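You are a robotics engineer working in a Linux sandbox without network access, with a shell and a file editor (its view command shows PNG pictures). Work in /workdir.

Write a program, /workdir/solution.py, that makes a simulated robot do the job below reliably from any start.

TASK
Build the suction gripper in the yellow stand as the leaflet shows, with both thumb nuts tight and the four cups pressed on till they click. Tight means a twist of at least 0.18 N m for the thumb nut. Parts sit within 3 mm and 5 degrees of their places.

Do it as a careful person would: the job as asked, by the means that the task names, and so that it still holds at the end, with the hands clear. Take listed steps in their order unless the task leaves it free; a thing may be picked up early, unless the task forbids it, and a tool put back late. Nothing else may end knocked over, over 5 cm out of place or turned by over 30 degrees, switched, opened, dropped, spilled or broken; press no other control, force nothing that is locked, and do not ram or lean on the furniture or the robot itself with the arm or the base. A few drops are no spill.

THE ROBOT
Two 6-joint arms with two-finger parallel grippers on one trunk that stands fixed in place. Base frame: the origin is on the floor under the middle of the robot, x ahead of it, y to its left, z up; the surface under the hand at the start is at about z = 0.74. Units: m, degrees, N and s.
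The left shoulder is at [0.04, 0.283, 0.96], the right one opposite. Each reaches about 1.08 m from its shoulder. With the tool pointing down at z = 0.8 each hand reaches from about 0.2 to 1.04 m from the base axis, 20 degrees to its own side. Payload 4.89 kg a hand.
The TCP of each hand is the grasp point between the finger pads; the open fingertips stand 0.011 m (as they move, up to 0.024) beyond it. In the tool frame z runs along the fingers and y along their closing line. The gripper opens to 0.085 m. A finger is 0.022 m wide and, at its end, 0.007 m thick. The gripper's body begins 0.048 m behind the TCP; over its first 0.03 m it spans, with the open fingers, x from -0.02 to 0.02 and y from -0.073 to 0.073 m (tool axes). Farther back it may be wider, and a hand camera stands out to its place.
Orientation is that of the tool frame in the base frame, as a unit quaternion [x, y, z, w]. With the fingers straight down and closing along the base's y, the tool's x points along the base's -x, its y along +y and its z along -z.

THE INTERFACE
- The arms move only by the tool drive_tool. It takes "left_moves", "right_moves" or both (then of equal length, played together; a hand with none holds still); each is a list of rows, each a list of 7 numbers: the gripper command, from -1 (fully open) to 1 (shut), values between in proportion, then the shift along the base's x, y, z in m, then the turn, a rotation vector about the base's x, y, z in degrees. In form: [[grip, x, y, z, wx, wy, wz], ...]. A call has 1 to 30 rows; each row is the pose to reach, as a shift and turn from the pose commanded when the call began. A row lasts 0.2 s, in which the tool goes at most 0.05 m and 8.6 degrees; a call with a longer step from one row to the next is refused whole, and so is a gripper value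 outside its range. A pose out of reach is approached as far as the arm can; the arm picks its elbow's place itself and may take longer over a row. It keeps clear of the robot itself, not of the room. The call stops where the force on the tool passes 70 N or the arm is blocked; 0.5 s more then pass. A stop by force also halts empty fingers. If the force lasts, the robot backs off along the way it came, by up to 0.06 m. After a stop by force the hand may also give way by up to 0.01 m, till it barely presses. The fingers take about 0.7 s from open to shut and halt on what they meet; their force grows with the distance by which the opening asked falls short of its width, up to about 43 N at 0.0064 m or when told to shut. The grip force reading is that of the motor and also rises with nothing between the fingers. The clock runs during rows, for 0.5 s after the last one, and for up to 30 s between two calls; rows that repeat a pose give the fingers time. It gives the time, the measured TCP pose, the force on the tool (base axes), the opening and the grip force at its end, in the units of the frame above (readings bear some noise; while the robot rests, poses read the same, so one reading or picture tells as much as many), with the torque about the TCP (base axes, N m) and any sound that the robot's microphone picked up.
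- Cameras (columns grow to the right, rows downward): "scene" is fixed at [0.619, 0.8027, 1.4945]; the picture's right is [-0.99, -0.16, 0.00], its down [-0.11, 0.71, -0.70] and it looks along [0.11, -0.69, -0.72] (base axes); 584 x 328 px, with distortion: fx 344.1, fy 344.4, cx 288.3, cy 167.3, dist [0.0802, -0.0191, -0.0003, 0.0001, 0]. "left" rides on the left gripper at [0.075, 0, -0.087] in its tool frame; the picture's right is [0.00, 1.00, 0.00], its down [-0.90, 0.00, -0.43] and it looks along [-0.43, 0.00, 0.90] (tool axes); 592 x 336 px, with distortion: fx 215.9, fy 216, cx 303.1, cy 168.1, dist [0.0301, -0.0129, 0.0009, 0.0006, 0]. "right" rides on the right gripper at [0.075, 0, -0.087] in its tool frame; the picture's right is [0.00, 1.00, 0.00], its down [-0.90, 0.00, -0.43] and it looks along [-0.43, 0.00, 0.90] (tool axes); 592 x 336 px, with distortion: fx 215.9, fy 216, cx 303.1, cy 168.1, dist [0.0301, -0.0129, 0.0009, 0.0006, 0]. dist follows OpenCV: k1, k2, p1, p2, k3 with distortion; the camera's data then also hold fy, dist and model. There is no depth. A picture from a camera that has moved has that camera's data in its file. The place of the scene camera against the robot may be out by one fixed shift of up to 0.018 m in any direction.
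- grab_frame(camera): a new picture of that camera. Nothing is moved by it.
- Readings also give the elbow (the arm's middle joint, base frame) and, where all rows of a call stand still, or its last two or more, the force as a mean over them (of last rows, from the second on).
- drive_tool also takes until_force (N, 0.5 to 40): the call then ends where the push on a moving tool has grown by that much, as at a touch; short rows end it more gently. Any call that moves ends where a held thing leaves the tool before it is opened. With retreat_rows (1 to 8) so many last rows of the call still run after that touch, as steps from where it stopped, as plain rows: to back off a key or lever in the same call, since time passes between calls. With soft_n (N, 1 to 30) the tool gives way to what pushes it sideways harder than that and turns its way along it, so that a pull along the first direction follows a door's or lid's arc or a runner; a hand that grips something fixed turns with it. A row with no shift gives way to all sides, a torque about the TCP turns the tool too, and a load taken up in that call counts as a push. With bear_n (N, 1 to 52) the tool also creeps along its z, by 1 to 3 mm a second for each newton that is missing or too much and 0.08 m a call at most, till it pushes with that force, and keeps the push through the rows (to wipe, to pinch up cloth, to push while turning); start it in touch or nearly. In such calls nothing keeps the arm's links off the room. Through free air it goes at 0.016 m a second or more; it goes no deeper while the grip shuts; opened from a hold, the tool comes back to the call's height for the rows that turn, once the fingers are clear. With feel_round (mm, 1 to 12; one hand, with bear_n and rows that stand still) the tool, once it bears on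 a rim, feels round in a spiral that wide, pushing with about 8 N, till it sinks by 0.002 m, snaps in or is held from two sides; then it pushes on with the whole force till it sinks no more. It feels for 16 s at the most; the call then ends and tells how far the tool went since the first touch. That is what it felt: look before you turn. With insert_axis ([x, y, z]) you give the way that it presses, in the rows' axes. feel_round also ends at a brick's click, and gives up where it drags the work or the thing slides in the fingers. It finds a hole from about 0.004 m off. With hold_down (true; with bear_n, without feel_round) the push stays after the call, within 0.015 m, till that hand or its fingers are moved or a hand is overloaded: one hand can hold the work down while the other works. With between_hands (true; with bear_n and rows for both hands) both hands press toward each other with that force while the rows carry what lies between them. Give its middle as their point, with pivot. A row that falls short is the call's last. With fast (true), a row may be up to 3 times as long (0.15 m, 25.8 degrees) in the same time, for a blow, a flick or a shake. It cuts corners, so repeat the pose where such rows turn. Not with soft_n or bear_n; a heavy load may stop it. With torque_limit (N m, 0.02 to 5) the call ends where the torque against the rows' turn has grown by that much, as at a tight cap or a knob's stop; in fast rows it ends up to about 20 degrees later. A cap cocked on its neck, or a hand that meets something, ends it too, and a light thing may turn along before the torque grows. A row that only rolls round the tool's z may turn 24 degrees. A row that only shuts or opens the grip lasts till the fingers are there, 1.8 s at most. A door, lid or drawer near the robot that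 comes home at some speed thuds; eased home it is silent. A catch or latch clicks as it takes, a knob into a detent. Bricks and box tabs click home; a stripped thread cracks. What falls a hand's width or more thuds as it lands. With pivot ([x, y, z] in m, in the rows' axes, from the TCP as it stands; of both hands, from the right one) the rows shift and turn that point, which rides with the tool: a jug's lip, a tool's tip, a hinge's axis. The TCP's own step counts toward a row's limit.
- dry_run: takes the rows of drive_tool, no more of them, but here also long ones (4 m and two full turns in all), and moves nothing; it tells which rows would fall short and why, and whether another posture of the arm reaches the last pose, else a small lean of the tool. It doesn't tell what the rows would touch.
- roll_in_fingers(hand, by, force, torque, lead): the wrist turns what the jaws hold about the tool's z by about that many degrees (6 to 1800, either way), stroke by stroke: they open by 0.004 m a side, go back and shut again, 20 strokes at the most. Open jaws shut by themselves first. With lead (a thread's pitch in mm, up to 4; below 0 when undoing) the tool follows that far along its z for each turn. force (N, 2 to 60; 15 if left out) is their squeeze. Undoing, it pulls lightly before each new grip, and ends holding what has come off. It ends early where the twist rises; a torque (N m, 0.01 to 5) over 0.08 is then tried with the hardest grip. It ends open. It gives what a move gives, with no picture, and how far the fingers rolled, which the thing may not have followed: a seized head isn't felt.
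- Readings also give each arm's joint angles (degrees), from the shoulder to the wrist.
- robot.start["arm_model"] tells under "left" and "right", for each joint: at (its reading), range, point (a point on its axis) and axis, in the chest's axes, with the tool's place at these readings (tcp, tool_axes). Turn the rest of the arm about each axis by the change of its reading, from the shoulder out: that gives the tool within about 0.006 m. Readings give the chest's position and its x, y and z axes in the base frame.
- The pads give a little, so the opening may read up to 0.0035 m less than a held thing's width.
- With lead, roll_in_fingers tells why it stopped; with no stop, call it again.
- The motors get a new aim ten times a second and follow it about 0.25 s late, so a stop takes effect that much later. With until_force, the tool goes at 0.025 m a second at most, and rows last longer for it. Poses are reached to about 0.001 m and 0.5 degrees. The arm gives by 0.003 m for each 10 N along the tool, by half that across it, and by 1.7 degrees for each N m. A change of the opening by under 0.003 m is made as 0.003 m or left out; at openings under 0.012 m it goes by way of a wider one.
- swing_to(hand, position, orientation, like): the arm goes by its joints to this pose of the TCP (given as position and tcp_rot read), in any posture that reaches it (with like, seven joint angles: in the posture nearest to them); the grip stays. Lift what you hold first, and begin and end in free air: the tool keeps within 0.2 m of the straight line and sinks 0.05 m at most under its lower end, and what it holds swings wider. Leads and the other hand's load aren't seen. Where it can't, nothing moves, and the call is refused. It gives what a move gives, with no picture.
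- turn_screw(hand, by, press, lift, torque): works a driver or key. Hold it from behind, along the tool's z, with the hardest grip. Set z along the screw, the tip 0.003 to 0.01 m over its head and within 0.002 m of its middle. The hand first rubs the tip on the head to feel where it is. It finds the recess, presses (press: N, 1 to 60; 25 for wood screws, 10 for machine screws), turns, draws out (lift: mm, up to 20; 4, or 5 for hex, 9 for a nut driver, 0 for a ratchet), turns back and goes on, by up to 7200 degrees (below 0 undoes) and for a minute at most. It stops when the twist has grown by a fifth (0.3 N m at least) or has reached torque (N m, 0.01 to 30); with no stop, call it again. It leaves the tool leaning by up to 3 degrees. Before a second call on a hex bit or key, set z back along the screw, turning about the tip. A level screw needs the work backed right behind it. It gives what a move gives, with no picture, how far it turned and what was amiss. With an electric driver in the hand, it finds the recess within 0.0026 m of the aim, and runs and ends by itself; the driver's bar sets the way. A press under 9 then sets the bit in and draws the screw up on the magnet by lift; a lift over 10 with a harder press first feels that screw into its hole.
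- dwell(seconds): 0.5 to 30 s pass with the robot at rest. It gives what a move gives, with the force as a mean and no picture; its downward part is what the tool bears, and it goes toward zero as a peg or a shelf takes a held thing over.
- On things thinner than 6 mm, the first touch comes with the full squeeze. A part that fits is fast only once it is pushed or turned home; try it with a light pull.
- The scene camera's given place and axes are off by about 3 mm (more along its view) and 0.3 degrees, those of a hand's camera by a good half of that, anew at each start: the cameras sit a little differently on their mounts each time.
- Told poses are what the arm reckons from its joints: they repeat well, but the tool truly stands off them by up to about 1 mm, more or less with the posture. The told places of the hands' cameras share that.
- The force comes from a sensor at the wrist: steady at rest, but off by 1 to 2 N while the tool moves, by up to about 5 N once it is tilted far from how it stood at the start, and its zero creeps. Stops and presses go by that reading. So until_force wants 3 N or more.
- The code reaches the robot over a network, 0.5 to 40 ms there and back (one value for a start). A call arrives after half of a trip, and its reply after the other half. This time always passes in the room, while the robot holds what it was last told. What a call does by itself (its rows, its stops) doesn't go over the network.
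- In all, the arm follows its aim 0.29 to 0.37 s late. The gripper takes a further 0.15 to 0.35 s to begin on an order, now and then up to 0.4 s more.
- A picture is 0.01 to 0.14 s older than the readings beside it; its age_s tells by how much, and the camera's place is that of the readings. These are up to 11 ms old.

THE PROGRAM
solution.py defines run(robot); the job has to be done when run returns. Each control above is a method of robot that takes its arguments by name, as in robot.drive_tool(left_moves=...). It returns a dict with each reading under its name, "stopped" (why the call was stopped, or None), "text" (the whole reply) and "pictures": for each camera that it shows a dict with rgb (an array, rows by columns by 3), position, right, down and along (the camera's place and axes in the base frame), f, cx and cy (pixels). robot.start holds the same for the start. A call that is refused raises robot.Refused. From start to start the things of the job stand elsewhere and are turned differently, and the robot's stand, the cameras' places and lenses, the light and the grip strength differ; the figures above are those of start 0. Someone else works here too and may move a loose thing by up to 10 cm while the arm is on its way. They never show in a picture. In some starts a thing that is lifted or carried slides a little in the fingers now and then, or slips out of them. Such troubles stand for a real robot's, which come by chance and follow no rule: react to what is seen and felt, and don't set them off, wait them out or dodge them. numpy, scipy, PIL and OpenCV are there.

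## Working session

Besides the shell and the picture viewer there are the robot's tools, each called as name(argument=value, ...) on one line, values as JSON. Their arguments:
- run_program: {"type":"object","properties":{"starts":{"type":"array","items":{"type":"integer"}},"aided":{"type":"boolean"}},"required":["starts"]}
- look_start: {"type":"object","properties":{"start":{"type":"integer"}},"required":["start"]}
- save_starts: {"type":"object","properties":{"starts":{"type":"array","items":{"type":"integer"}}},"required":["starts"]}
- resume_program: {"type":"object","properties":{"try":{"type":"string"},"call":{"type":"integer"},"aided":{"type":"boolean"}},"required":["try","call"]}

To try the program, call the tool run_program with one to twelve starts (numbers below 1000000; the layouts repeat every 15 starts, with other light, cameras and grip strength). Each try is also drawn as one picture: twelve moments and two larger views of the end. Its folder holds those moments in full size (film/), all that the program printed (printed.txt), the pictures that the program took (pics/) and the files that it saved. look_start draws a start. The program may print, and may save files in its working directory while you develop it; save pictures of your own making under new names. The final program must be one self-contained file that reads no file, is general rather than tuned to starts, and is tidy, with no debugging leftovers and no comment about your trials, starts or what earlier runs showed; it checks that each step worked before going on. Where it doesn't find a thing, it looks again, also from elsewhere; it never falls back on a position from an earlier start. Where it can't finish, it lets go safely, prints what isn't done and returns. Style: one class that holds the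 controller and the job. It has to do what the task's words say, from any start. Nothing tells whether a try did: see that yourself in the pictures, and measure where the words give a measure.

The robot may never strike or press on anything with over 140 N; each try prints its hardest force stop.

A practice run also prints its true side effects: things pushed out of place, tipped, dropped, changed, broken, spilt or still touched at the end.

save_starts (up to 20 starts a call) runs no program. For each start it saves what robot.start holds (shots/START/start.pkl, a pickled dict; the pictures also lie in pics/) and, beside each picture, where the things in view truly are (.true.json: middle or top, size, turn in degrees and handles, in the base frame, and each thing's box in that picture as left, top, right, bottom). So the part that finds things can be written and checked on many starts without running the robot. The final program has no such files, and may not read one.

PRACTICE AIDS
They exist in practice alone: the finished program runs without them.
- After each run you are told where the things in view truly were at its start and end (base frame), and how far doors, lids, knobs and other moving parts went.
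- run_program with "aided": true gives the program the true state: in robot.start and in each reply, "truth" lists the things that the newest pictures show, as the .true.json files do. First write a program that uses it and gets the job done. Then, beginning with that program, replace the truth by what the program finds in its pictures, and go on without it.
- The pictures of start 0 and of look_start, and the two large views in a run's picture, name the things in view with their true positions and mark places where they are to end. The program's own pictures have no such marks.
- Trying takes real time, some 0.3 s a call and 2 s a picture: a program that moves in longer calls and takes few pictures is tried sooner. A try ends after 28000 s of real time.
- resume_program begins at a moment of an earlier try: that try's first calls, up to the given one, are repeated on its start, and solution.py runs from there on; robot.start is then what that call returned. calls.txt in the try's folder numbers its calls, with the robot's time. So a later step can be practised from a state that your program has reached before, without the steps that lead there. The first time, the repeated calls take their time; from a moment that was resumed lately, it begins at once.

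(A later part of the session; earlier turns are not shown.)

View /workdir/runs/002_start3/pics/000_scene.png

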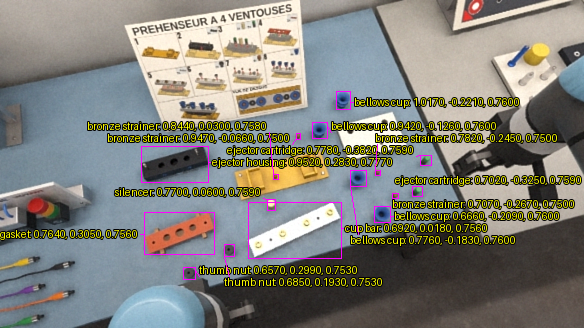

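```bash
cd /workdir; cat > geo.py <<'E'
import numpy as np, cv2, pickle, json
class Cam:
    def __init__(s,p):
        s.rgb=p.get('rgb'); s.pos=np.array(p['position'],float)
        s.R=np.array([p['right'],p['down'],p['along']],float)
        u,_,vt=np.linalg.svd(s.R); s.R=u@vt
        s.K=np.array([[p['f'],0,p['cx']],[0,p.get('fy',p['f']),p['cy']],[0,0,1.]]); s.d=np.array(p.get('dist',[0]*5),float)
    def proj(s,P):
        P=np.asarray(P,float); q=(P.reshape(-1,3)-s.pos)@s.R.T
        x=q[:,0]/q[:,2];y=q[:,1]/q[:,2];r=x*x+y*y;k1,k2,p1,p2,k3=s.d
        f=1+k1*r+k2*r*r+k3*r**3
        xd=x*f+2*p1*x*y+p2*(r+2*x*x);yd=y*f+p1*(r+2*y*y)+2*p2*x*y
        return np.stack([s.K[0,0]*xd+s.K[0,2],s.K[1,1]*yd+s.K[1,2]],-1).reshape(P.shape[:-1]+(2,))
    def ray(s,uv):
        n=cv2.undistortPoints(np.asarray(uv,float).reshape(-1,1,2),s.K,s.d).reshape(-1,2)
        return np.c_[n,np.ones(len(n))]@s.R
    def at(s,uv,z):
        r=s.ray(uv); return s.pos+r*((z-s.pos[2])/r[:,2])[:,None]
    def ortho(s,x0,x1,y0,y1,z,res):
        # rows: x from far to near; columns: y from left to right
        X,Y=np.meshgrid(np.arange(x1,x0,-res),np.arange(y1,y0,-res),indexing='ij')
        uv=s.proj(np.stack([X,Y,np.full_like(X,z)],-1)).astype(np.float32)
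        return cv2.remap(s.rgb,uv[...,0],uv[...,1],cv2.INTER_CUBIC)
def start(n): return pickle.load(open(f'shots/{n}/start.pkl','rb'))
def load(path):
    p=json.load(open(path[:-4]+'.json')); p['rgb']=cv2.imread(path)[...,::-1].copy(); return Cam(p)
def save(path,rgb): cv2.imwrite(path,np.ascontiguousarray(rgb[...,::-1]))
E
python3 -c "
from geo import *
c=Cam(start(3)['pictures']['scene'])
print(c.at([(164,131),(306,106)],0.74))
c=Cam(start(0)['pictures']['scene'])
print(c.at([(470/3,603/3),(613/3,330/3)],0.74))
for z in (0.9,0.95,1.0): print(c.at([(170/3,358/3),(422/3,105/3)],z))
ims=[]
for i in range(15):
    c=Cam(start(i)['pictures']['scene']); im=c.ortho(0.55,1.25,-0.55,0.75,0.74,0.0023); 
    cv2.putText(im,str(i),(5,25),0,0.8,(255,0,0),2); ims.append(im)
save('pics/ortho.png',np.vstack([np.hstack(ims[i*3:i*3+3]) for i in range(5)]))
"
```

```text
[[ 1.07164528  0.3064051   0.74      ]
 [ 1.04173669 -0.11711887  0.74      ]]
[[ 1.07405787  0.26131412  0.74      ]
 [ 1.08129397 -0.16334525  0.74      ]]
[[ 1.35500217  0.14970702  0.9       ]
 [ 1.3608837  -0.3627072   0.9       ]]
[[ 1.29310123  0.20462653  0.95      ]
 [ 1.2984881  -0.26469146  0.95      ]]
[[ 1.23120029  0.25954604  1.        ]
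 [ 1.2360925  -0.16667571  1.        ]]
```

View /workdir/pics/ortho.png

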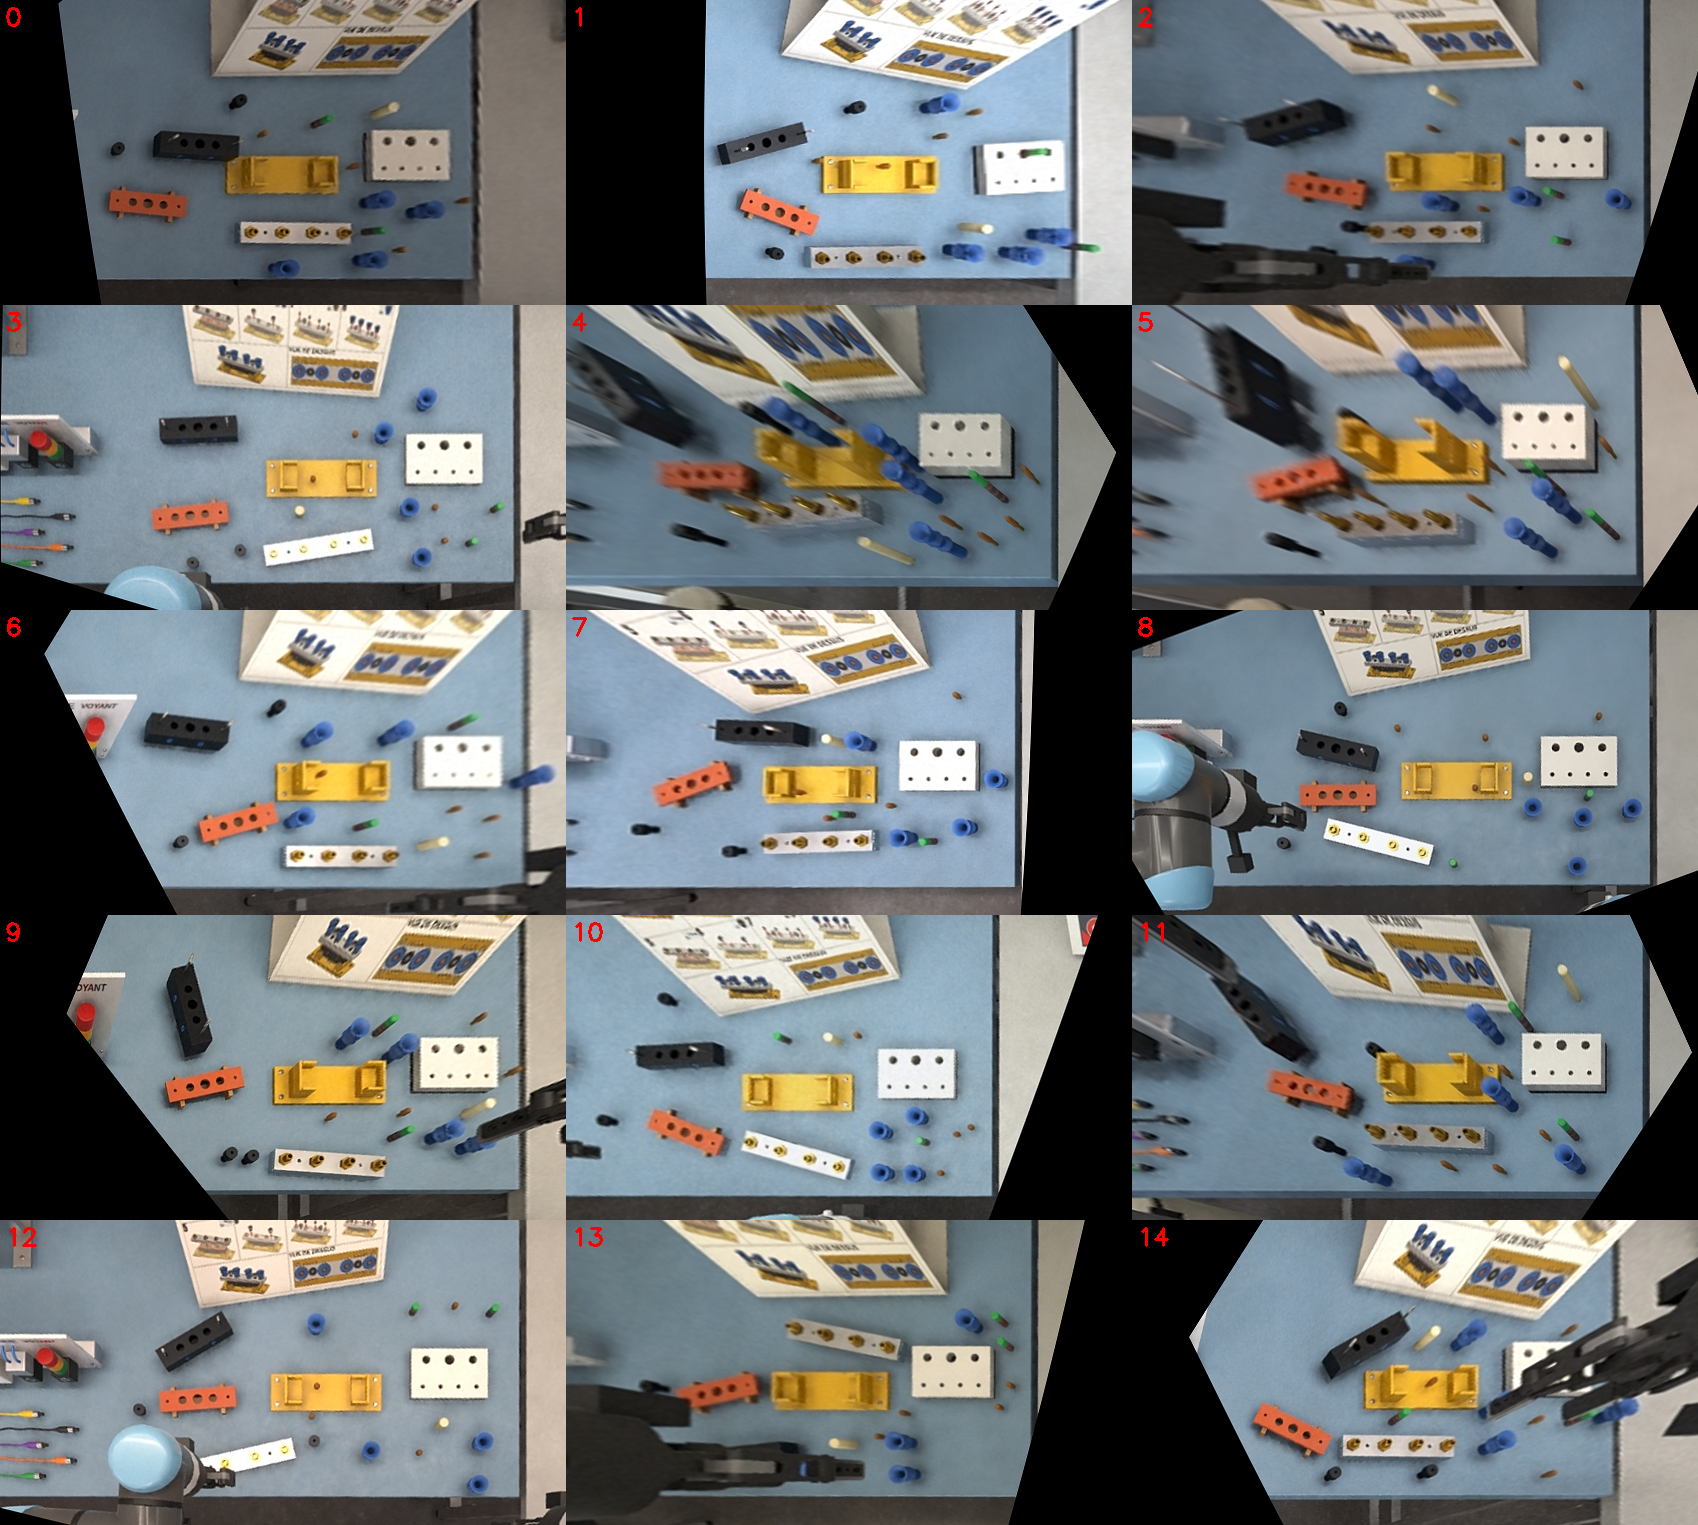

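```bash
cd /workdir; cat > xlib.py <<'E'
import numpy as np, cv2, pickle, time
from scipy.spatial.transform import Rotation as Rot
DOWN=Rot.from_quat([0,1,0,0])
def ori(yaw=0,pitch=0,roll=0):
    # pitch>0 : fingers lean to +x
    return Rot.from_euler('z',yaw,degrees=True)*Rot.from_euler('y',-pitch,degrees=True)*Rot.from_euler('x',roll,degrees=True)*DOWN
CAMP=np.array([0.075,0,-0.087])
class X:
    def __init__(s,robot):
        s.r=robot; s.last=robot.start; s.grip={'left':-1,'right':-1}; s.n=0
    def pos(s,h): return np.array(s.last[h+'_position'])
    def rot(s,h): return Rot.from_quat(s.last[h+'_tcp_rot'])
    def drive(s,h,rows,**k):
        s.last=s.r.drive_tool(**{h+'_moves':[[float(v) for v in r] for r in rows]},**k)
        if s.last['stopped']: print('stopped:',s.last['stopped'])
        return s.last
    def go(s,h,p=None,R=None,grip=None,step=0.045,**k):
        if grip is not None: s.grip[h]=grip
        p=s.pos(h) if p is None else np.array(p,float); R=s.rot(h) if R is None else R
        while True:
            d=p-s.pos(h); w=(R*s.rot(h).inv()).as_rotvec(degrees=True)
            n=max(1,int(np.ceil(np.linalg.norm(d)/step)),int(np.ceil(np.linalg.norm(w)/8)))
            m=min(n,30)
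            s.drive(h,[[s.grip[h],*(d*(i+1)/n),*(w*(i+1)/n)] for i in range(m)],**k)
            if m==n or s.last['stopped']: break
        return s.last
    def look(s,h,campos,R):
        s.go(h,np.array(campos)-R.apply(CAMP),R)
        return s.snap(h)
    def snap(s,h):
        r=s.r.grab_frame(camera=h); return r['pictures'][h]
    def show(s,h,tag=''):
        l=s.last; print(tag,'t',l['time_s'],'p',l[h+'_position'],'q',l[h+'_tcp_rot'],'F',l[h+'_ft_force'],'T',l[h+'_ft_torque'],'w',l[h+'_gripper_width'],'gf',l[h+'_gripper_force'])
E
cat > e1.py <<'E'
def run(robot):
    x=X(robot); h='left'
    x.go(h,[0.8,0.2,1.05]); print(x.last['text']); print(x.last.keys(), x.last['pictures'].keys())
    R=ori(0,33.5); n=np.array([0.857,0,-0.515]); up=np.array([0.515,0,0.857])
    x.go(h,[0.85,0.1,1.0],R,grip=-1)
    b=np.array([1.077,0.05,0.74])
    x.look(h,b+up*0.13-n*0.28,R); print(x.last['text'])
    for v in (0.19,0.11):
        for y in ((0.16,0.055,-0.055,-0.16) if v>0.15 else (-0.16,-0.055,0.055,0.16)):
            x.look(h,b+up*v+[0,y,0]-n*0.145,R); x.show(h)
    x.go(h,[0.85,0.1,1.0],R)
    R=ori(0,20)
    for y in (0.1,-0.1):
        x.look(h,b+up*0.06+[0,y,0]-np.array([0.71,0,-0.70])*0.17,R); x.show(h)
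    x.go(h,[0.85,0.1,1.0],ori())
    r=robot.grab_frame(camera='left'); print(r['text'], r.keys())
E
cat xlib.py e1.py > solution.py
```

```text
(no output)
```

run_program(starts=[0])

```text
start 0: the program ran to its end; ended at 19 s after 27 calls; force stops 0; side effects: none; picture: runs/003_start0/film.png
truly, at the start (base frame, m): ejector housing middle [0.906, 0.318, 0.777], turned 86.0 degrees; ejector cartridge middle [0.963, 0.034, 0.759], turned 144.0 degrees; ejector cartridge middle [0.721, -0.079, 0.759], turned 118.0 degrees; silencer middle [0.987, -0.103, 0.759], turned -165.0 degrees; gasket middle [0.783, 0.418, 0.756], turned -96.0 degrees; cup bar middle [0.717, 0.091, 0.756], turned 89.0 degrees; bronze strainer middle [0.789, -0.291, 0.75], turned 144.0 degrees; bronze strainer middle [0.939, 0.159, 0.75], turned 27.0 degrees; bronze strainer middle [0.679, -0.147, 0.75], turned 10.0 degrees; bronze strainer middle [0.867, -0.044, 0.75], turned 15.0 degrees; thumb nut middle [0.904, 0.486, 0.753], turned -138.0 degrees; thumb nut middle [1.008, 0.217, 0.753], turned 132.0 degrees; bellows cup middle [0.638, 0.125, 0.76], turned 144.0 degrees; bellows cup middle [0.656, -0.066, 0.76], turned -85.0 degrees; bellows cup middle [0.787, -0.083, 0.76], turned 50.0 degrees; bellows cup middle [0.764, -0.188, 0.76], turned -42.0 degrees
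truly, at the end (base frame, m): ejector housing middle [0.906, 0.318, 0.777], turned 86.0 degrees; ejector cartridge middle [0.963, 0.034, 0.759], turned 144.0 degrees; ejector cartridge middle [0.721, -0.079, 0.759], turned 118.0 degrees; silencer middle [0.987, -0.103, 0.759], turned -165.0 degrees; gasket middle [0.783, 0.418, 0.756], turned -96.0 degrees; cup bar middle [0.717, 0.091, 0.756], turned 89.0 degrees; bronze strainer middle [0.789, -0.291, 0.75], turned 144.0 degrees; bronze strainer middle [0.939, 0.159, 0.75], turned 27.0 degrees; bronze strainer middle [0.679, -0.147, 0.75], turned 10.0 degrees; bronze strainer middle [0.867, -0.044, 0.75], turned 15.0 degrees; thumb nut middle [0.904, 0.486, 0.753], turned -138.0 degrees; thumb nut middle [1.008, 0.217, 0.753], turned 132.0 degrees; bellows cup middle [0.638, 0.125, 0.76], turned 144.0 degrees; bellows cup middle [0.656, -0.066, 0.76], turned -85.0 degrees; bellows cup middle [0.787, -0.083, 0.76], turned 50.0 degrees; bellows cup middle [0.764, -0.188, 0.76], turned -42.0 degrees
ed', 'text', 'time_s', 'left_position', 'left_tcp_rot', 'left_ft_force', 'left_ft_torque', 'left_gripper_width', 'left_gripper_force', 'left_joint angles', 'left_elbow', 'right_position', 'right_tcp_rot', 'right_ft_force', 'right_ft_torque', 'right_gripper_width', 'right_gripper_force', 'right_joint angles', 'right_elbow', "left joints allow a turn about the tool's z of", 'chest position', 'chest axes', 'pictures']) dict_keys([])
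time_s: 5.6
left_position: [1.0123, 0.0508, 0.9637]
left_tcp_rot: [0.0, 0.957, -0.001, 0.29]
left_ft_force: [0.2, 0.4, 0.5]
left_ft_torque: [-0.05, 0.05, -0.01]
left_gripper_width: 0.0851
left_gripper_force: 0.0
left_joint angles: [15.7, 78.8, 0.0, 1.1, 112.7, 98.5, 13.1]
left_elbow: [0.4601, 0.3011, 1.0421]
right_position: [0.6561, -0.332, 1.0682]
right_tcp_rot: [0.001, 1.0, 0.0, 0.0]
right_ft_force: [0.1, 0.1, -0.7]
right_ft_torque: [-0.03, -0.01, 0.03]
right_gripper_width: 0.0851
right_gripper_force: 0.1
right_joint angles: [-4.4, 13.7, 0.0, 85.6, 99.3, 90.0, -4.4]
right_elbow: [0.1611, -0.4211, 1.3729]
left joints allow a turn about the tool's z of: [0.0, 0.0]
chest position: [0.0001, -0.0002, 0.9601]
chest axes: [[1.0, 0.0, 0.0001], [0.0, 1.0, 0.0], [-0.0001, 0.0, 1.0]]
 t 6.5 p [1.0124, 0.0508, 0.9637] q [0.0, 0.957, -0.001, 0.291] F [-0.1, 0.7, 0.6] T [-0.07, 0.01, -0.03] w 0.0851 gf 0.0
 t 7.4 p [1.013, 0.0522, 0.9638] q [0.001, 0.957, -0.002, 0.291] F [0.0, 0.5, 0.3] T [-0.05, -0.01, -0.01] w 0.0851 gf 0.0
 t 8.3 p [1.0139, 0.0523, 0.9625] q [0.001, 0.957, -0.002, 0.291] F [0.2, 0.3, 0.7] T [-0.03, 0.06, 0.01] w 0.0851 gf 0.0
 t 9.1 p [1.0139, 0.0516, 0.9625] q [0.001, 0.956, -0.003, 0.292] F [0.2, 0.5, 0.9] T [-0.05, 0.09, 0.0] w 0.0851 gf 0.1
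 t 10.0 p [1.014, 0.0492, 0.9616] q [0.001, 0.955, -0.001, 0.296] F [0.1, 0.5, 0.5] T [-0.06, 0.05, 0.0] w 0.0851 gf 0.0
 t 10.9 p [1.0143, 0.0495, 0.9608] q [0.001, 0.955, -0.001, 0.296] F [-0.1, 0.9, 0.8] T [-0.1, 0.05, -0.04] w 0.0851 gf 0.1
 t 11.8 p [1.0169, 0.052, 0.9575] q [0.001, 0.955, -0.002, 0.297] F [0.1, 0.4, 0.8] T [-0.06, 0.05, -0.01] w 0.0851 gf 0.0
 t 12.6 p [1.0252, 0.0687, 0.9494] q [0.0, 0.955, -0.005, 0.297] F [0.3, 0.6, 0.5] T [-0.05, 0.06, -0.02] w 0.0851 gf 0.1
 t 16.5 p [1.0223, 0.1363, 0.894] q [-0.001, 0.979, -0.001, 0.205] F [-0.2, 0.4, 0.8] T [-0.07, 0.0, -0.02] w 0.0851 gf 0.1
 t 17.4 p [1.0217, 0.1342, 0.8932] q [-0.002, 0.979, 0.0, 0.205] F [0.1, 0.5, 0.6] T [-0.06, 0.04, 0.0] w 0.0851 gf 0.0
taken dict_keys(['stopped', 'text', 'taken', 'pictures'])
```

```bash
cd /workdir; ls runs/003_start0 runs/003_start0/*/; head -40 runs/003_start0/printed.txt; head runs/003_start0/calls.txt
```

```text
runs/003_start0:
calls.txt
film
film.png
pics
printed.txt
solution.py

runs/003_start0/film/:
00_0s.png
01_0s.png
02_6s.png
03_6s.png
04_6s.png
05_11s.png
06_11s.png
07_17s.png
08_17s.png
09_17s.png
10_19s.png
11_19s.png

runs/003_start0/pics/:
000_left.json
000_left.png
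000_right.json
000_right.png
000_scene.json
000_scene.png
005_left.json
005_left.png
007_left.json
007_left.png
009_left.json
009_left.png
011_left.json
011_left.png
013_left.json
013_left.png
015_left.json
015_left.png
018_left.json
018_left.png
020_left.json
020_left.png
022_left.json
022_left.png
026_left.json
026_left.png
028_left.json
028_left.png
030_left.json
030_left.png
time_s: 2.1
left_position: [0.7997, 0.2, 1.0495]
left_tcp_rot: [0.001, 1.0, 0.0, -0.001]
left_ft_force: [0.0, 0.4, 0.5]
left_ft_torque: [-0.08, -0.01, -0.01]
left_gripper_width: 0.0851
left_gripper_force: 0.1
left_joint angles: [6.5, 39.2, 0.0, 50.4, 89.5, 90.0, 6.5]
left_elbow: [0.326, 0.3818, 1.289]
right_position: [0.656, -0.3321, 1.0683]
right_tcp_rot: [0.001, 1.0, 0.0, 0.0]
right_ft_force: [0.2, 0.0, -0.1]
right_ft_torque: [-0.03, 0.06, 0.02]
right_gripper_width: 0.0851
right_gripper_force: 0.0
right_joint angles: [-4.4, 13.6, 0.0, 85.6, 99.3, 90.0, -4.4]
right_elbow: [0.16, -0.421, 1.3731]
left joints allow a turn about the tool's z of: [180.0, -160.0]
chest position: [0.0001, -0.0002, 0.9601]
chest axes: [[1.0, -0.0001, 0.0], [0.0001, 1.0, 0.0], [0.0, 0.0, 1.0]]
dict_keys(['stopped', 'text', 'time_s', 'left_position', 'left_tcp_rot', 'left_ft_force', 'left_ft_torque', 'left_gripper_width', 'left_gripper_force', 'left_joint angles', 'left_elbow', 'right_position', 'right_tcp_rot', 'right_ft_force', 'right_ft_torque', 'right_gripper_width', 'right_gripper_force', 'right_joint angles', 'right_elbow', "left joints allow a turn about the tool's z of", 'chest position', 'chest axes', 'pictures']) dict_keys([])
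time_s: 5.6
left_position: [1.0123, 0.0508, 0.9637]
left_tcp_rot: [0.0, 0.957, -0.001, 0.29]
left_ft_force: [0.2, 0.4, 0.5]
left_ft_torque: [-0.05, 0.05, -0.01]
left_gripper_width: 0.0851
left_gripper_force: 0.0
left_joint angles: [15.7, 78.8, 0.0, 1.1, 112.7, 98.5, 13.1]
left_elbow: [0.4601, 0.3011, 1.0421]
right_position: [0.6561, -0.332, 1.0682]
right_tcp_rot: [0.001, 1.0, 0.0, 0.0]
right_ft_force: [0.1, 0.1, -0.7]
right_ft_torque: [-0.03, -0.01, 0.03]
right_gripper_width: 0.0851
right_gripper_force: 0.1
right_joint angles: [-4.4, 13.7, 0.0, 85.6, 99.3, 90.0, -4.4]
right_elbow: [0.1611, -0.4211, 1.3729]
left joints allow a turn about the tool's z of: [0.0, 0.0]
chest position: [0.0001, -0.0002, 0.9601]
1 2.1 s drive_tool
2 3.8 s drive_tool
3 5.6 s drive_tool
4 5.6 s grab_frame
5 6.5 s drive_tool
6 6.5 s grab_frame
7 7.4 s drive_tool
8 7.4 s grab_frame
9 8.3 s drive_tool
10 8.3 s grab_frame
```

View /workdir/runs/003_start0/film.png

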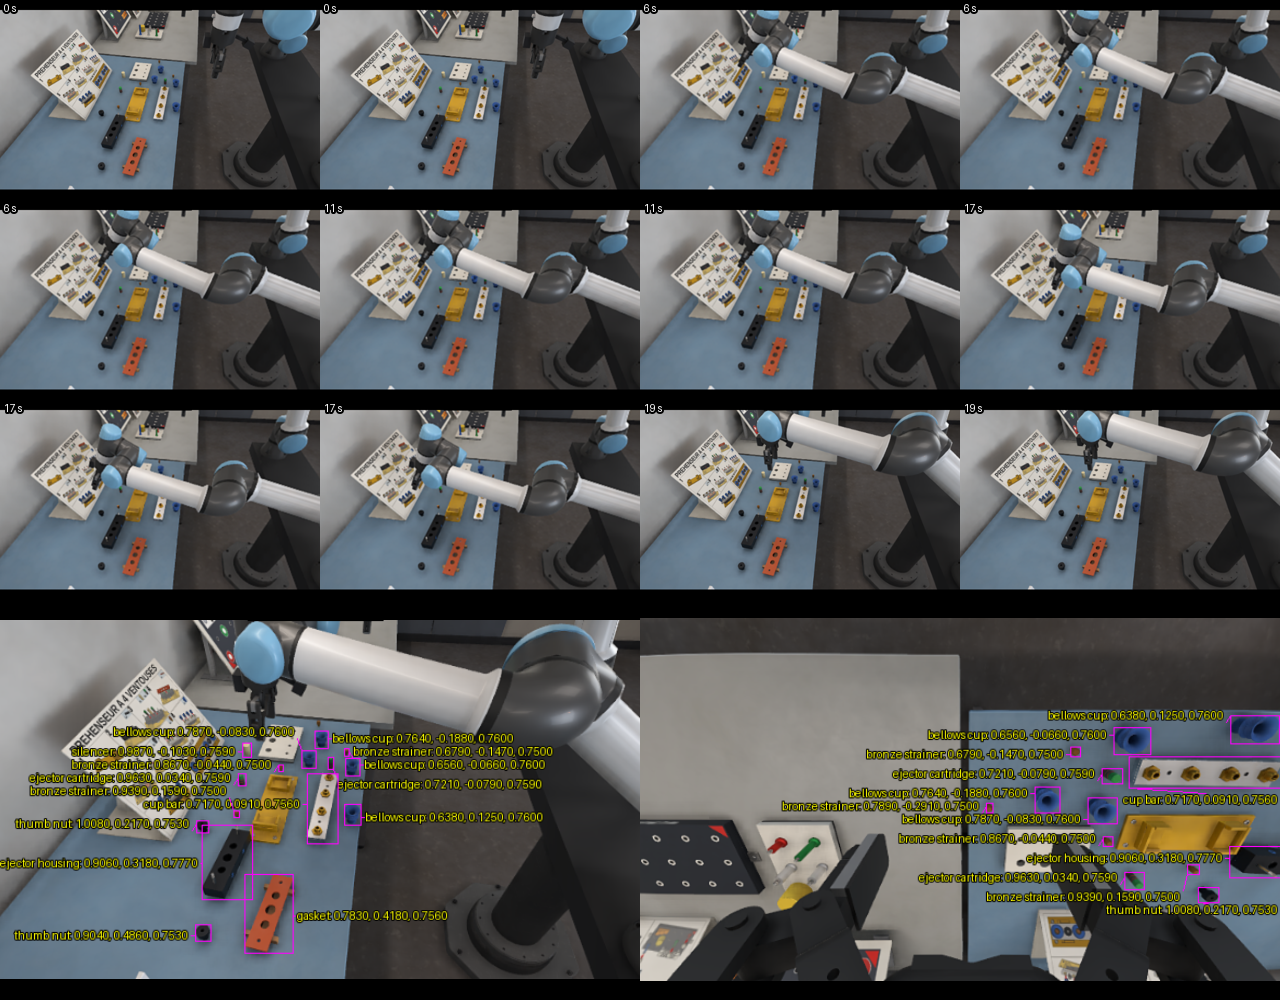

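```bash
cd /workdir; python3 -c "
import cv2,numpy as np
a=[cv2.resize(cv2.imread(f'runs/003_start0/pics/{n}_left.png')[::-1,::-1],None,fx=2.5,fy=2.5,interpolation=cv2.INTER_CUBIC) for n in ('005','026')]
cv2.imwrite('pics/a.png',np.vstack(a))
"
```

```text
(no output)
```

View /workdir/pics/a.png

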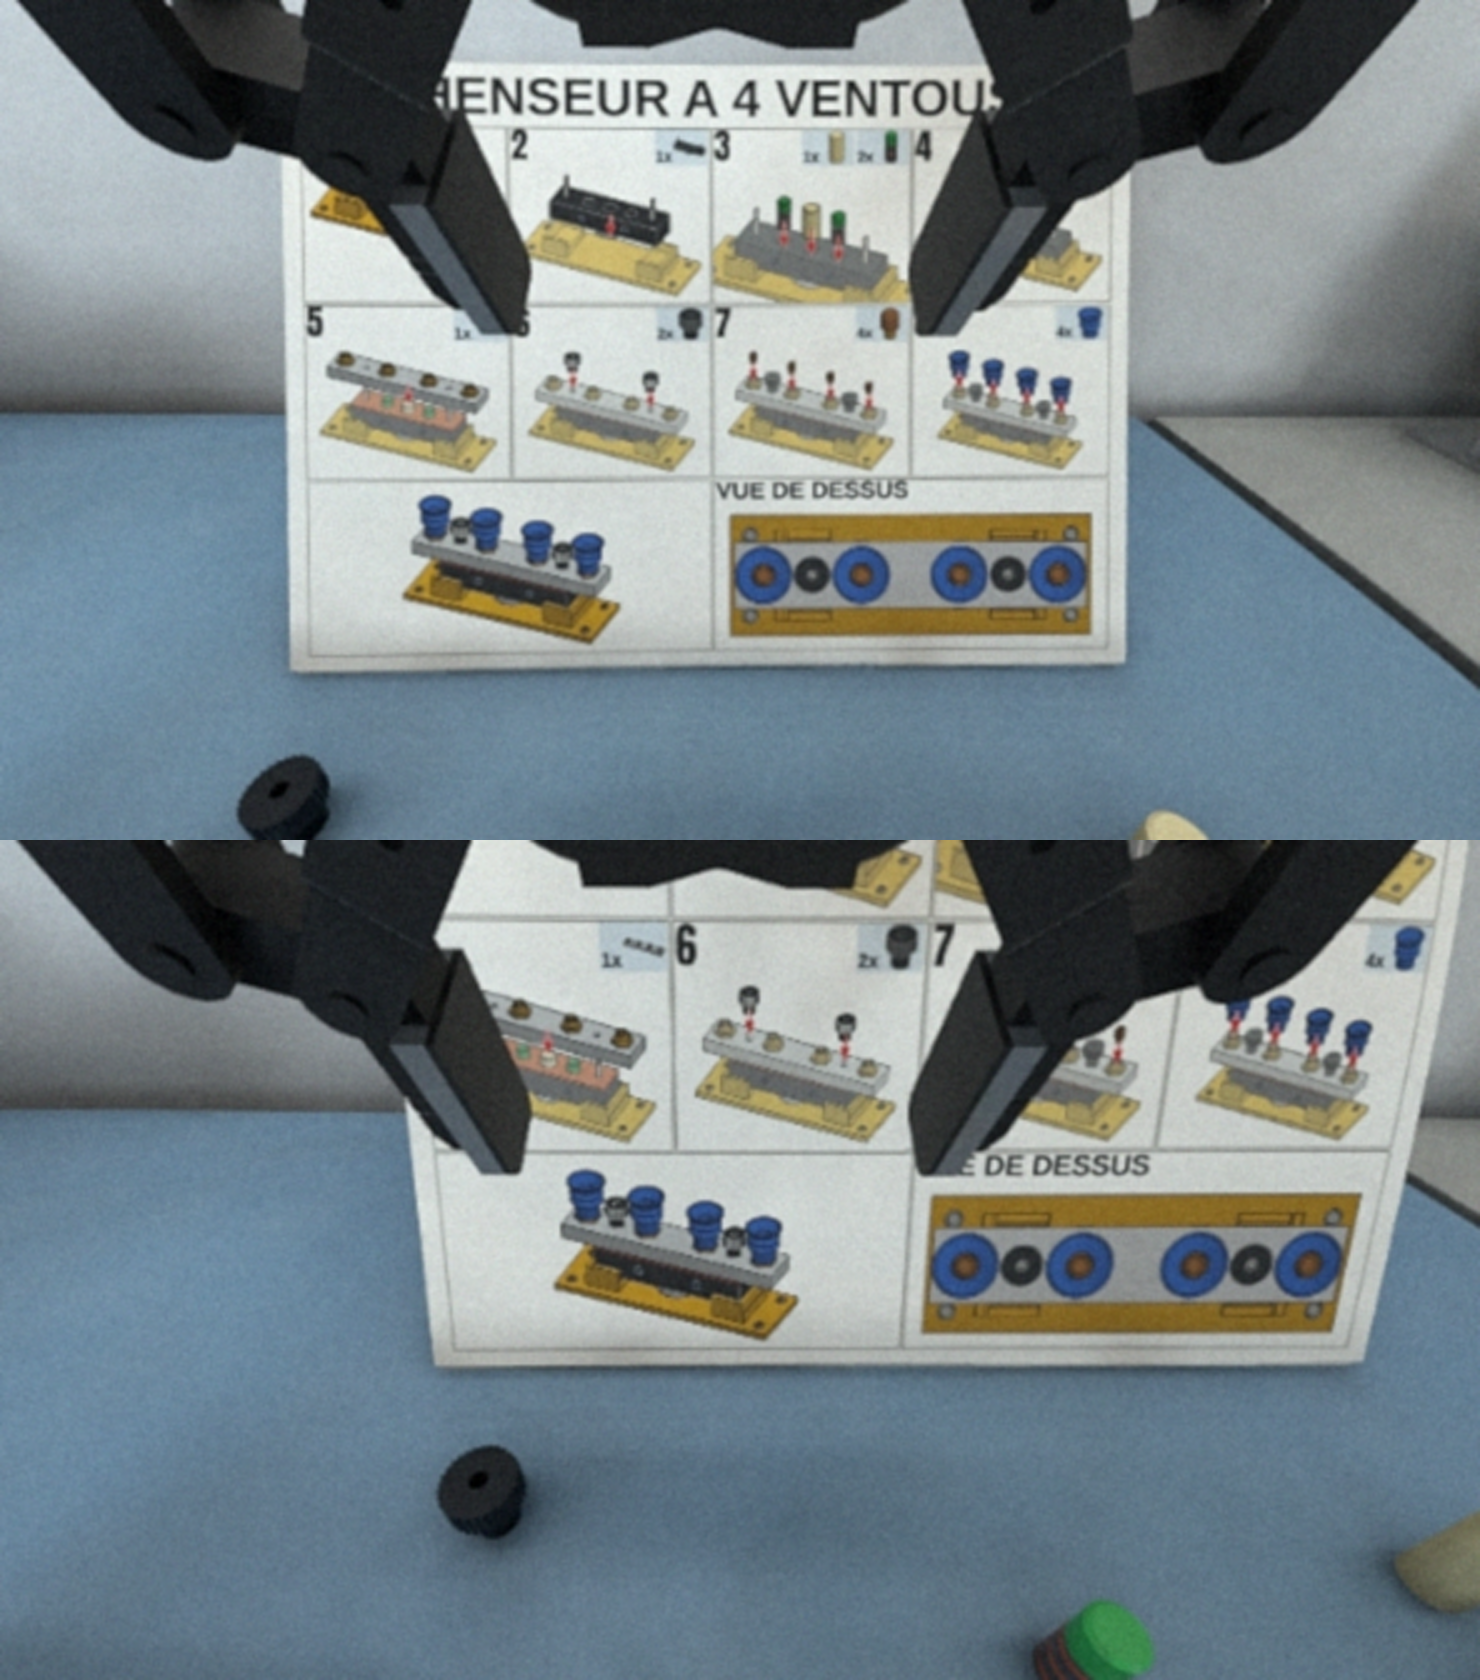

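```bash
cd /workdir; cat >> xlib.py <<'E'
def elbow(h,p,R):
    sg=1 if h=='left' else -1
    z=R.apply([0,0,1]); w=np.array(p)-0.242*z-np.array([0.06,0.42*sg,0.96])
    r=np.hypot(w[0],w[1]); a=np.arctan2(w[1],w[0])+sg*np.arcsin(0.134/r)
    f=np.array([np.cos(a),np.sin(a),0]); n=np.array([-f[1],f[0],0])
    l=np.cross(z,n); l/=np.linalg.norm(l)
    v=w-0.1*l; d=np.hypot(v@f,v[2])
    c=(d*d-0.425**2-0.392**2)/(2*0.425*0.392)
    return np.degrees(np.arccos(c)) if c<1 else -1000*(d-0.817)
E
python3 -c "
from xlib import *
print(elbow('left',[0.7997,0.2,1.0495],ori()),elbow('right',[0.656, -0.3321, 1.0682],ori()),elbow('left',[1.0123, 0.0508, 0.9637],ori(0,33.5)))
for p in ([0.86,0,0.83],[0.86,0,0.88],[0.961,0.07,0.75],[0.998,0.337,0.77],[0.96,0.266,0.77],[0.931,0.251,0.77]): print(p,elbow('left',p,ori()))
for t in (0,15,30,45,60): print(t,[round(elbow(h,[0.961,0.07,0.75],ori(-101+s,t)),1) for h,s in (('left',0),('right',180))])
for t in (0,15,30,45,60): print(t,round(elbow('right',[1.013,-0.002,0.765],ori(24,t)),1),round(elbow('right',[1.049,-0.155,0.755],ori(15,t)),1),round(elbow('left',[1.056,0.495,0.76],ori(5,t)),1))
"
cat > e2.py <<'E'
def run(robot):
    x=X(robot); h='left'
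    def v(h,p,R):
        print('elbow',round(elbow(h,p,R),1)); x.go(h,p,R); x.snap(h); x.show(h)
    x.go(h,[0.8,0.2,1.0])
    v(h,[0.85,0.10,0.88],ori())
    v(h,[0.88,0.16,0.83],ori())
    v(h,[0.82,0.16,0.83],ori(0,30))
    v(h,[0.82,0.05,0.83],ori(0,30))
    v(h,[0.85,0.10,0.86],ori(-90,0))
    v(h,[0.85,0.12,0.84],ori(-90,25))
    x.go(h,[0.85,0.2,0.92],ori())
    v(h,[0.92,0.318,0.87],ori())
    v(h,[0.87,0.318,0.83],ori(0,40))
    v(h,[0.92,0.33,0.87],ori(-90,0))
    v(h,[0.80,0.418,0.83],ori())
    v(h,[0.77,0.418,0.81],ori(0,40))
    v(h,[0.90,0.486,0.795],ori(0,40))
    v(h,[0.92,0.486,0.80],ori(0,0))
    x.go(h,[0.8,0.3,0.92],ori())
    v(h,[0.74,0.091,0.85],ori())
    v(h,[0.73,0.17,0.81],ori())
    v(h,[0.66,0.17,0.815],ori(0,62))
    v(h,[0.64,0.125,0.815],ori(0,62))
    v(h,[0.65,0.125,0.815],ori(0,0))
    x.go(h,[0.6,0.4,1.0],ori())
    h='right'
    x.go(h,[0.7,-0.15,0.9],ori())
    v(h,[0.73,-0.079,0.815],ori())
    v(h,[0.68,-0.147,0.815],ori(0,62))
    v(h,[0.68,-0.05,0.815],ori(0,62))
    v(h,[0.69,-0.147,0.80],ori())
    v(h,[0.80,-0.291,0.79],ori(0,40))
    v(h,[0.88,-0.2,0.85],ori())
    v(h,[0.97,-0.103,0.81],ori(20,40))
    v(h,[1.02,-0.12,0.95],ori(10,50))
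    x.go(h,[0.7,-0.3,1.0],ori())
    h='left'
    x.go(h,[0.8,0.3,1.0],ori(0,30))
    v(h,[1.05,0.22,0.95],ori(-5,50))
    v(h,[1.02,0.12,0.95],ori(-10,50))
    x.go(h,[0.7,0.3,1.0],ori())
E
cat xlib.py e2.py > solution.py
```

```text
50.66425452215786 85.54764100398886 -0.9416570101578037
[0.86, 0, 0.83] 22.432073403655437
[0.86, 0, 0.88] 15.105192737933972
[0.961, 0.07, 0.75] -40.85615250123453
[0.998, 0.337, 0.77] -16.705334284133233
[0.96, 0.266, 0.77] 19.78239698888996
[0.931, 0.251, 0.77] 35.2074632180256
0 [np.float64(-40.9), np.float64(-100.4)]
15 [np.float64(-31.4), np.float64(-61.7)]
30 [np.float64(-26.2), np.float64(-30.1)]
45 [np.float64(-26.1), np.float64(-9.7)]
60 [np.float64(-32.1), np.float64(-6.8)]
0 -116.2 -98.8 -73.8
15 -55.2 -38.2 -12.9
30 -6.7 17.7 33.8
45 27.5 35.6 46.0
60 31.6 38.4 48.2
```

run_program(starts=[0])

```text
start 0: the program ran to its end; ended at 71 s after 64 calls; force stops 0; side effects: none; picture: runs/004_start0/film.png
truly, at the start (base frame, m): ejector housing middle [0.906, 0.318, 0.777], turned 86.0 degrees; ejector cartridge middle [0.963, 0.034, 0.759], turned 144.0 degrees; ejector cartridge middle [0.721, -0.079, 0.759], turned 118.0 degrees; silencer middle [0.987, -0.103, 0.759], turned -165.0 degrees; gasket middle [0.783, 0.418, 0.756], turned -96.0 degrees; cup bar middle [0.717, 0.091, 0.756], turned 89.0 degrees; bronze strainer middle [0.789, -0.291, 0.75], turned 144.0 degrees; bronze strainer middle [0.939, 0.159, 0.75], turned 27.0 degrees; bronze strainer middle [0.679, -0.147, 0.75], turned 10.0 degrees; bronze strainer middle [0.867, -0.044, 0.75], turned 15.0 degrees; thumb nut middle [0.904, 0.486, 0.753], turned -138.0 degrees; thumb nut middle [1.008, 0.217, 0.753], turned 132.0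 degrees; bellows cup middle [0.638, 0.125, 0.76], turned 144.0 degrees; bellows cup middle [0.656, -0.066, 0.76], turned -85.0 degrees; bellows cup middle [0.787, -0.083, 0.76], turned 50.0 degrees; bellows cup middle [0.764, -0.188, 0.76], turned -42.0 degrees
truly, at the end (base frame, m): ejector housing middle [0.906, 0.318, 0.777], turned 86.0 degrees; ejector cartridge middle [0.963, 0.034, 0.759], turned 144.0 degrees; ejector cartridge middle [0.721, -0.079, 0.759], turned 118.0 degrees; silencer middle [0.987, -0.103, 0.759], turned -165.0 degrees; gasket middle [0.783, 0.418, 0.756], turned -96.0 degrees; cup bar middle [0.717, 0.091, 0.756], turned 89.0 degrees; bronze strainer middle [0.789, -0.291, 0.75], turned 144.0 degrees; bronze strainer middle [0.939, 0.159, 0.75], turned 27.0 degrees; bronze strainer middle [0.679, -0.147, 0.75], turned 10.0 degrees; bronze strainer middle [0.867, -0.044, 0.75], turned 15.0 degrees; thumb nut middle [0.904, 0.486, 0.753], turned -138.0 degrees; thumb nut middle [1.008, 0.217, 0.753], turned 132.0 degrees; bellows cup middle [0.638, 0.125, 0.76], turned 144.0 degrees; bellows cup middle [0.656, -0.066, 0.76], turned -85.0 degrees; bellows cup middle [0.787, -0.083, 0.76], turned 50.0 degrees; bellows cup middle [0.764, -0.188, 0.76], turned -42.0 degrees
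4178, 0.8299] q [0.001, 1.0, 0.0, 0.002] F [0.6, -0.1, 0.3] T [0.02, 0.07, 0.0] w 0.0851 gf 0.0
elbow 111.4
 t 29.2 p [0.7701, 0.4181, 0.8099] q [-0.004, 0.941, 0.002, 0.338] F [0.4, -0.1, 0.9] T [0.04, 0.1, 0.04] w 0.0851 gf 0.1
elbow 86.0
 t 30.6 p [0.9003, 0.486, 0.7956] q [0.002, 0.94, 0.0, 0.34] F [0.3, 0.3, 0.4] T [-0.05, 0.04, -0.01] w 0.0851 gf 0.0
elbow 44.4
 t 32.5 p [0.92, 0.4861, 0.7997] q [0.001, 1.0, -0.002, 0.003] F [0.4, 0.1, -0.3] T [-0.03, 0.06, -0.01] w 0.0851 gf 0.0
elbow 73.1
 t 36.2 p [0.7402, 0.091, 0.8503] q [0.001, 1.0, 0.0, 0.001] F [0.2, 0.3, 0.2] T [-0.07, 0.05, 0.0] w 0.0851 gf 0.1
elbow 83.6
 t 37.3 p [0.7302, 0.1699, 0.8097] q [0.002, 1.0, -0.003, -0.003] F [-0.1, 0.2, 0.0] T [-0.02, -0.04, 0.01] w 0.0851 gf 0.1
elbow 120.0
 t 39.5 p [0.6596, 0.17, 0.8152] q [-0.002, 0.858, -0.002, 0.514] F [0.5, -0.2, 1.3] T [0.06, 0.16, 0.07] w 0.0851 gf 0.0
elbow 118.6
 t 40.6 p [0.6399, 0.1253, 0.8154] q [0.0, 0.856, 0.002, 0.517] F [0.4, -0.2, 1.1] T [0.04, 0.16, 0.07] w 0.0851 gf 0.1
elbow 94.6
 t 42.9 p [0.6503, 0.1247, 0.8151] q [-0.002, 1.0, 0.0, 0.001] F [0.3, 0.3, -0.2] T [-0.06, 0.02, 0.0] w 0.0851 gf 0.0
elbow 75.3
 t 48.3 p [0.7301, -0.0796, 0.8142] q [0.0, 1.0, -0.001, -0.001] F [0.2, -0.9, 0.0] T [0.12, 0.02, 0.04] w 0.0851 gf 0.0
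elbow 115.2
 t 50.6 p [0.6798, -0.1469, 0.8165] q [-0.003, 0.858, 0.003, 0.514] F [-1.2, 0.7, 2.7] T [-0.09, 0.38, -0.06] w 0.0851 gf 0.0
elbow 105.5
 t 51.8 p [0.6804, -0.0503, 0.8139] q [-0.001, 0.855, -0.002, 0.519] F [-2.3, 0.6, 3.3] T [-0.11, 0.41, -0.03] w 0.0851 gf 0.0
elbow 89.8
 t 54.1 p [0.6898, -0.1464, 0.7994] q [0.0, 1.0, 0.002, -0.001] F [-0.1, 0.7, -0.5] T [-0.1, -0.01, 0.04] w 0.0851 gf 0.0
elbow 103.0
 t 56.0 p [0.7999, -0.2913, 0.7904] q [0.003, 0.94, -0.002, 0.34] F [-1.5, 1.1, 1.2] T [-0.16, 0.01, -0.12] w 0.0851 gf 0.1
elbow 46.7
 t 57.8 p [0.8799, -0.1997, 0.8493] q [-0.002, 1.0, 0.0, 0.0] F [-0.4, -0.3, -0.7] T [0.04, -0.07, 0.01] w 0.0851 gf 0.0
elbow 56.4
 t 59.7 p [0.9703, -0.1034, 0.8117] q [-0.164, 0.925, 0.06, 0.337] F [-1.9, -0.4, 2.0] T [-0.09, 0.04, 0.01] w 0.0851 gf 0.0
elbow 46.7
 t 61.1 p [1.0197, -0.1198, 0.9494] q [-0.078, 0.904, 0.038, 0.419] F [-2.3, 0.2, 1.8] T [-0.13, 0.08, -0.06] w 0.0851 gf 0.1
elbow 45.3
 t 67.3 p [1.0493, 0.22, 0.9492] q [0.041, 0.905, -0.018, 0.422] F [-0.4, 0.9, 1.0] T [-0.06, 0.04, -0.06] w 0.0851 gf 0.1
elbow 46.7
 t 68.6 p [1.0204, 0.1205, 0.9505] q [0.079, 0.902, -0.035, 0.424] F [0.4, 1.1, 1.1] T [-0.05, 0.13, -0.1] w 0.0851 gf 0.0
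```

```bash
cd /workdir; ls runs/004_start0/pics/*.png | tr '\n' ' '; cat > sheet.py <<'E'
import cv2,numpy as np,sys,glob,os
def sheet(files,out,cols=2,s=1.5,crop=None,flip=True):
    a=[]
    for f in files:
        im=cv2.imread(f)
        if crop: im=im[crop[1]:crop[3],crop[0]:crop[2]]
        if flip and 'scene' not in f: im=im[::-1,::-1]
        im=cv2.resize(im,None,fx=s,fy=s,interpolation=cv2.INTER_CUBIC); cv2.putText(im,os.path.basename(f)[:-4],(4,18),0,0.6,(0,255,255),2); a.append(im)
    H=max(i.shape[0] for i in a);W=max(i.shape[1] for i in a)
    a=[cv2.copyMakeBorder(i,0,H-i.shape[0],0,W-i.shape[1],0) for i in a]
    while len(a)%cols: a.append(a[0]*0)
    cv2.imwrite(out,np.vstack([np.hstack(a[i:i+cols]) for i in range(0,len(a),cols)]))
E
python3 -c "
from sheet import *
f=sorted(glob.glob('runs/004_start0/pics/*.png'))[3:]
for i in range(0,len(f),6): sheet(f[i:i+6],f'pics/c{i//6}.png')
"
```

```text
runs/004_start0/pics/000_left.png runs/004_start0/pics/000_right.png runs/004_start0/pics/000_scene.png runs/004_start0/pics/003_left.png runs/004_start0/pics/005_left.png runs/004_start0/pics/008_left.png runs/004_start0/pics/010_left.png runs/004_start0/pics/012_left.png runs/004_start0/pics/015_left.png runs/004_start0/pics/019_left.png runs/004_start0/pics/021_left.png runs/004_start0/pics/024_left.png runs/004_start0/pics/026_left.png runs/004_start0/pics/028_left.png runs/004_start0/pics/031_left.png runs/004_start0/pics/033_left.png runs/004_start0/pics/037_left.png runs/004_start0/pics/039_left.png runs/004_start0/pics/041_left.png runs/004_start0/pics/043_left.png runs/004_start0/pics/046_left.png runs/004_start0/pics/051_right.png runs/004_start0/pics/053_right.png runs/004_start0/pics/055_right.png runs/004_start0/pics/058_right.png runs/004_start0/pics/060_right.png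 runs/004_start0/pics/062_right.png runs/004_start0/pics/065_right.png runs/004_start0/pics/067_right.png runs/004_start0/pics/072_left.png runs/004_start0/pics/074_left.png 
```

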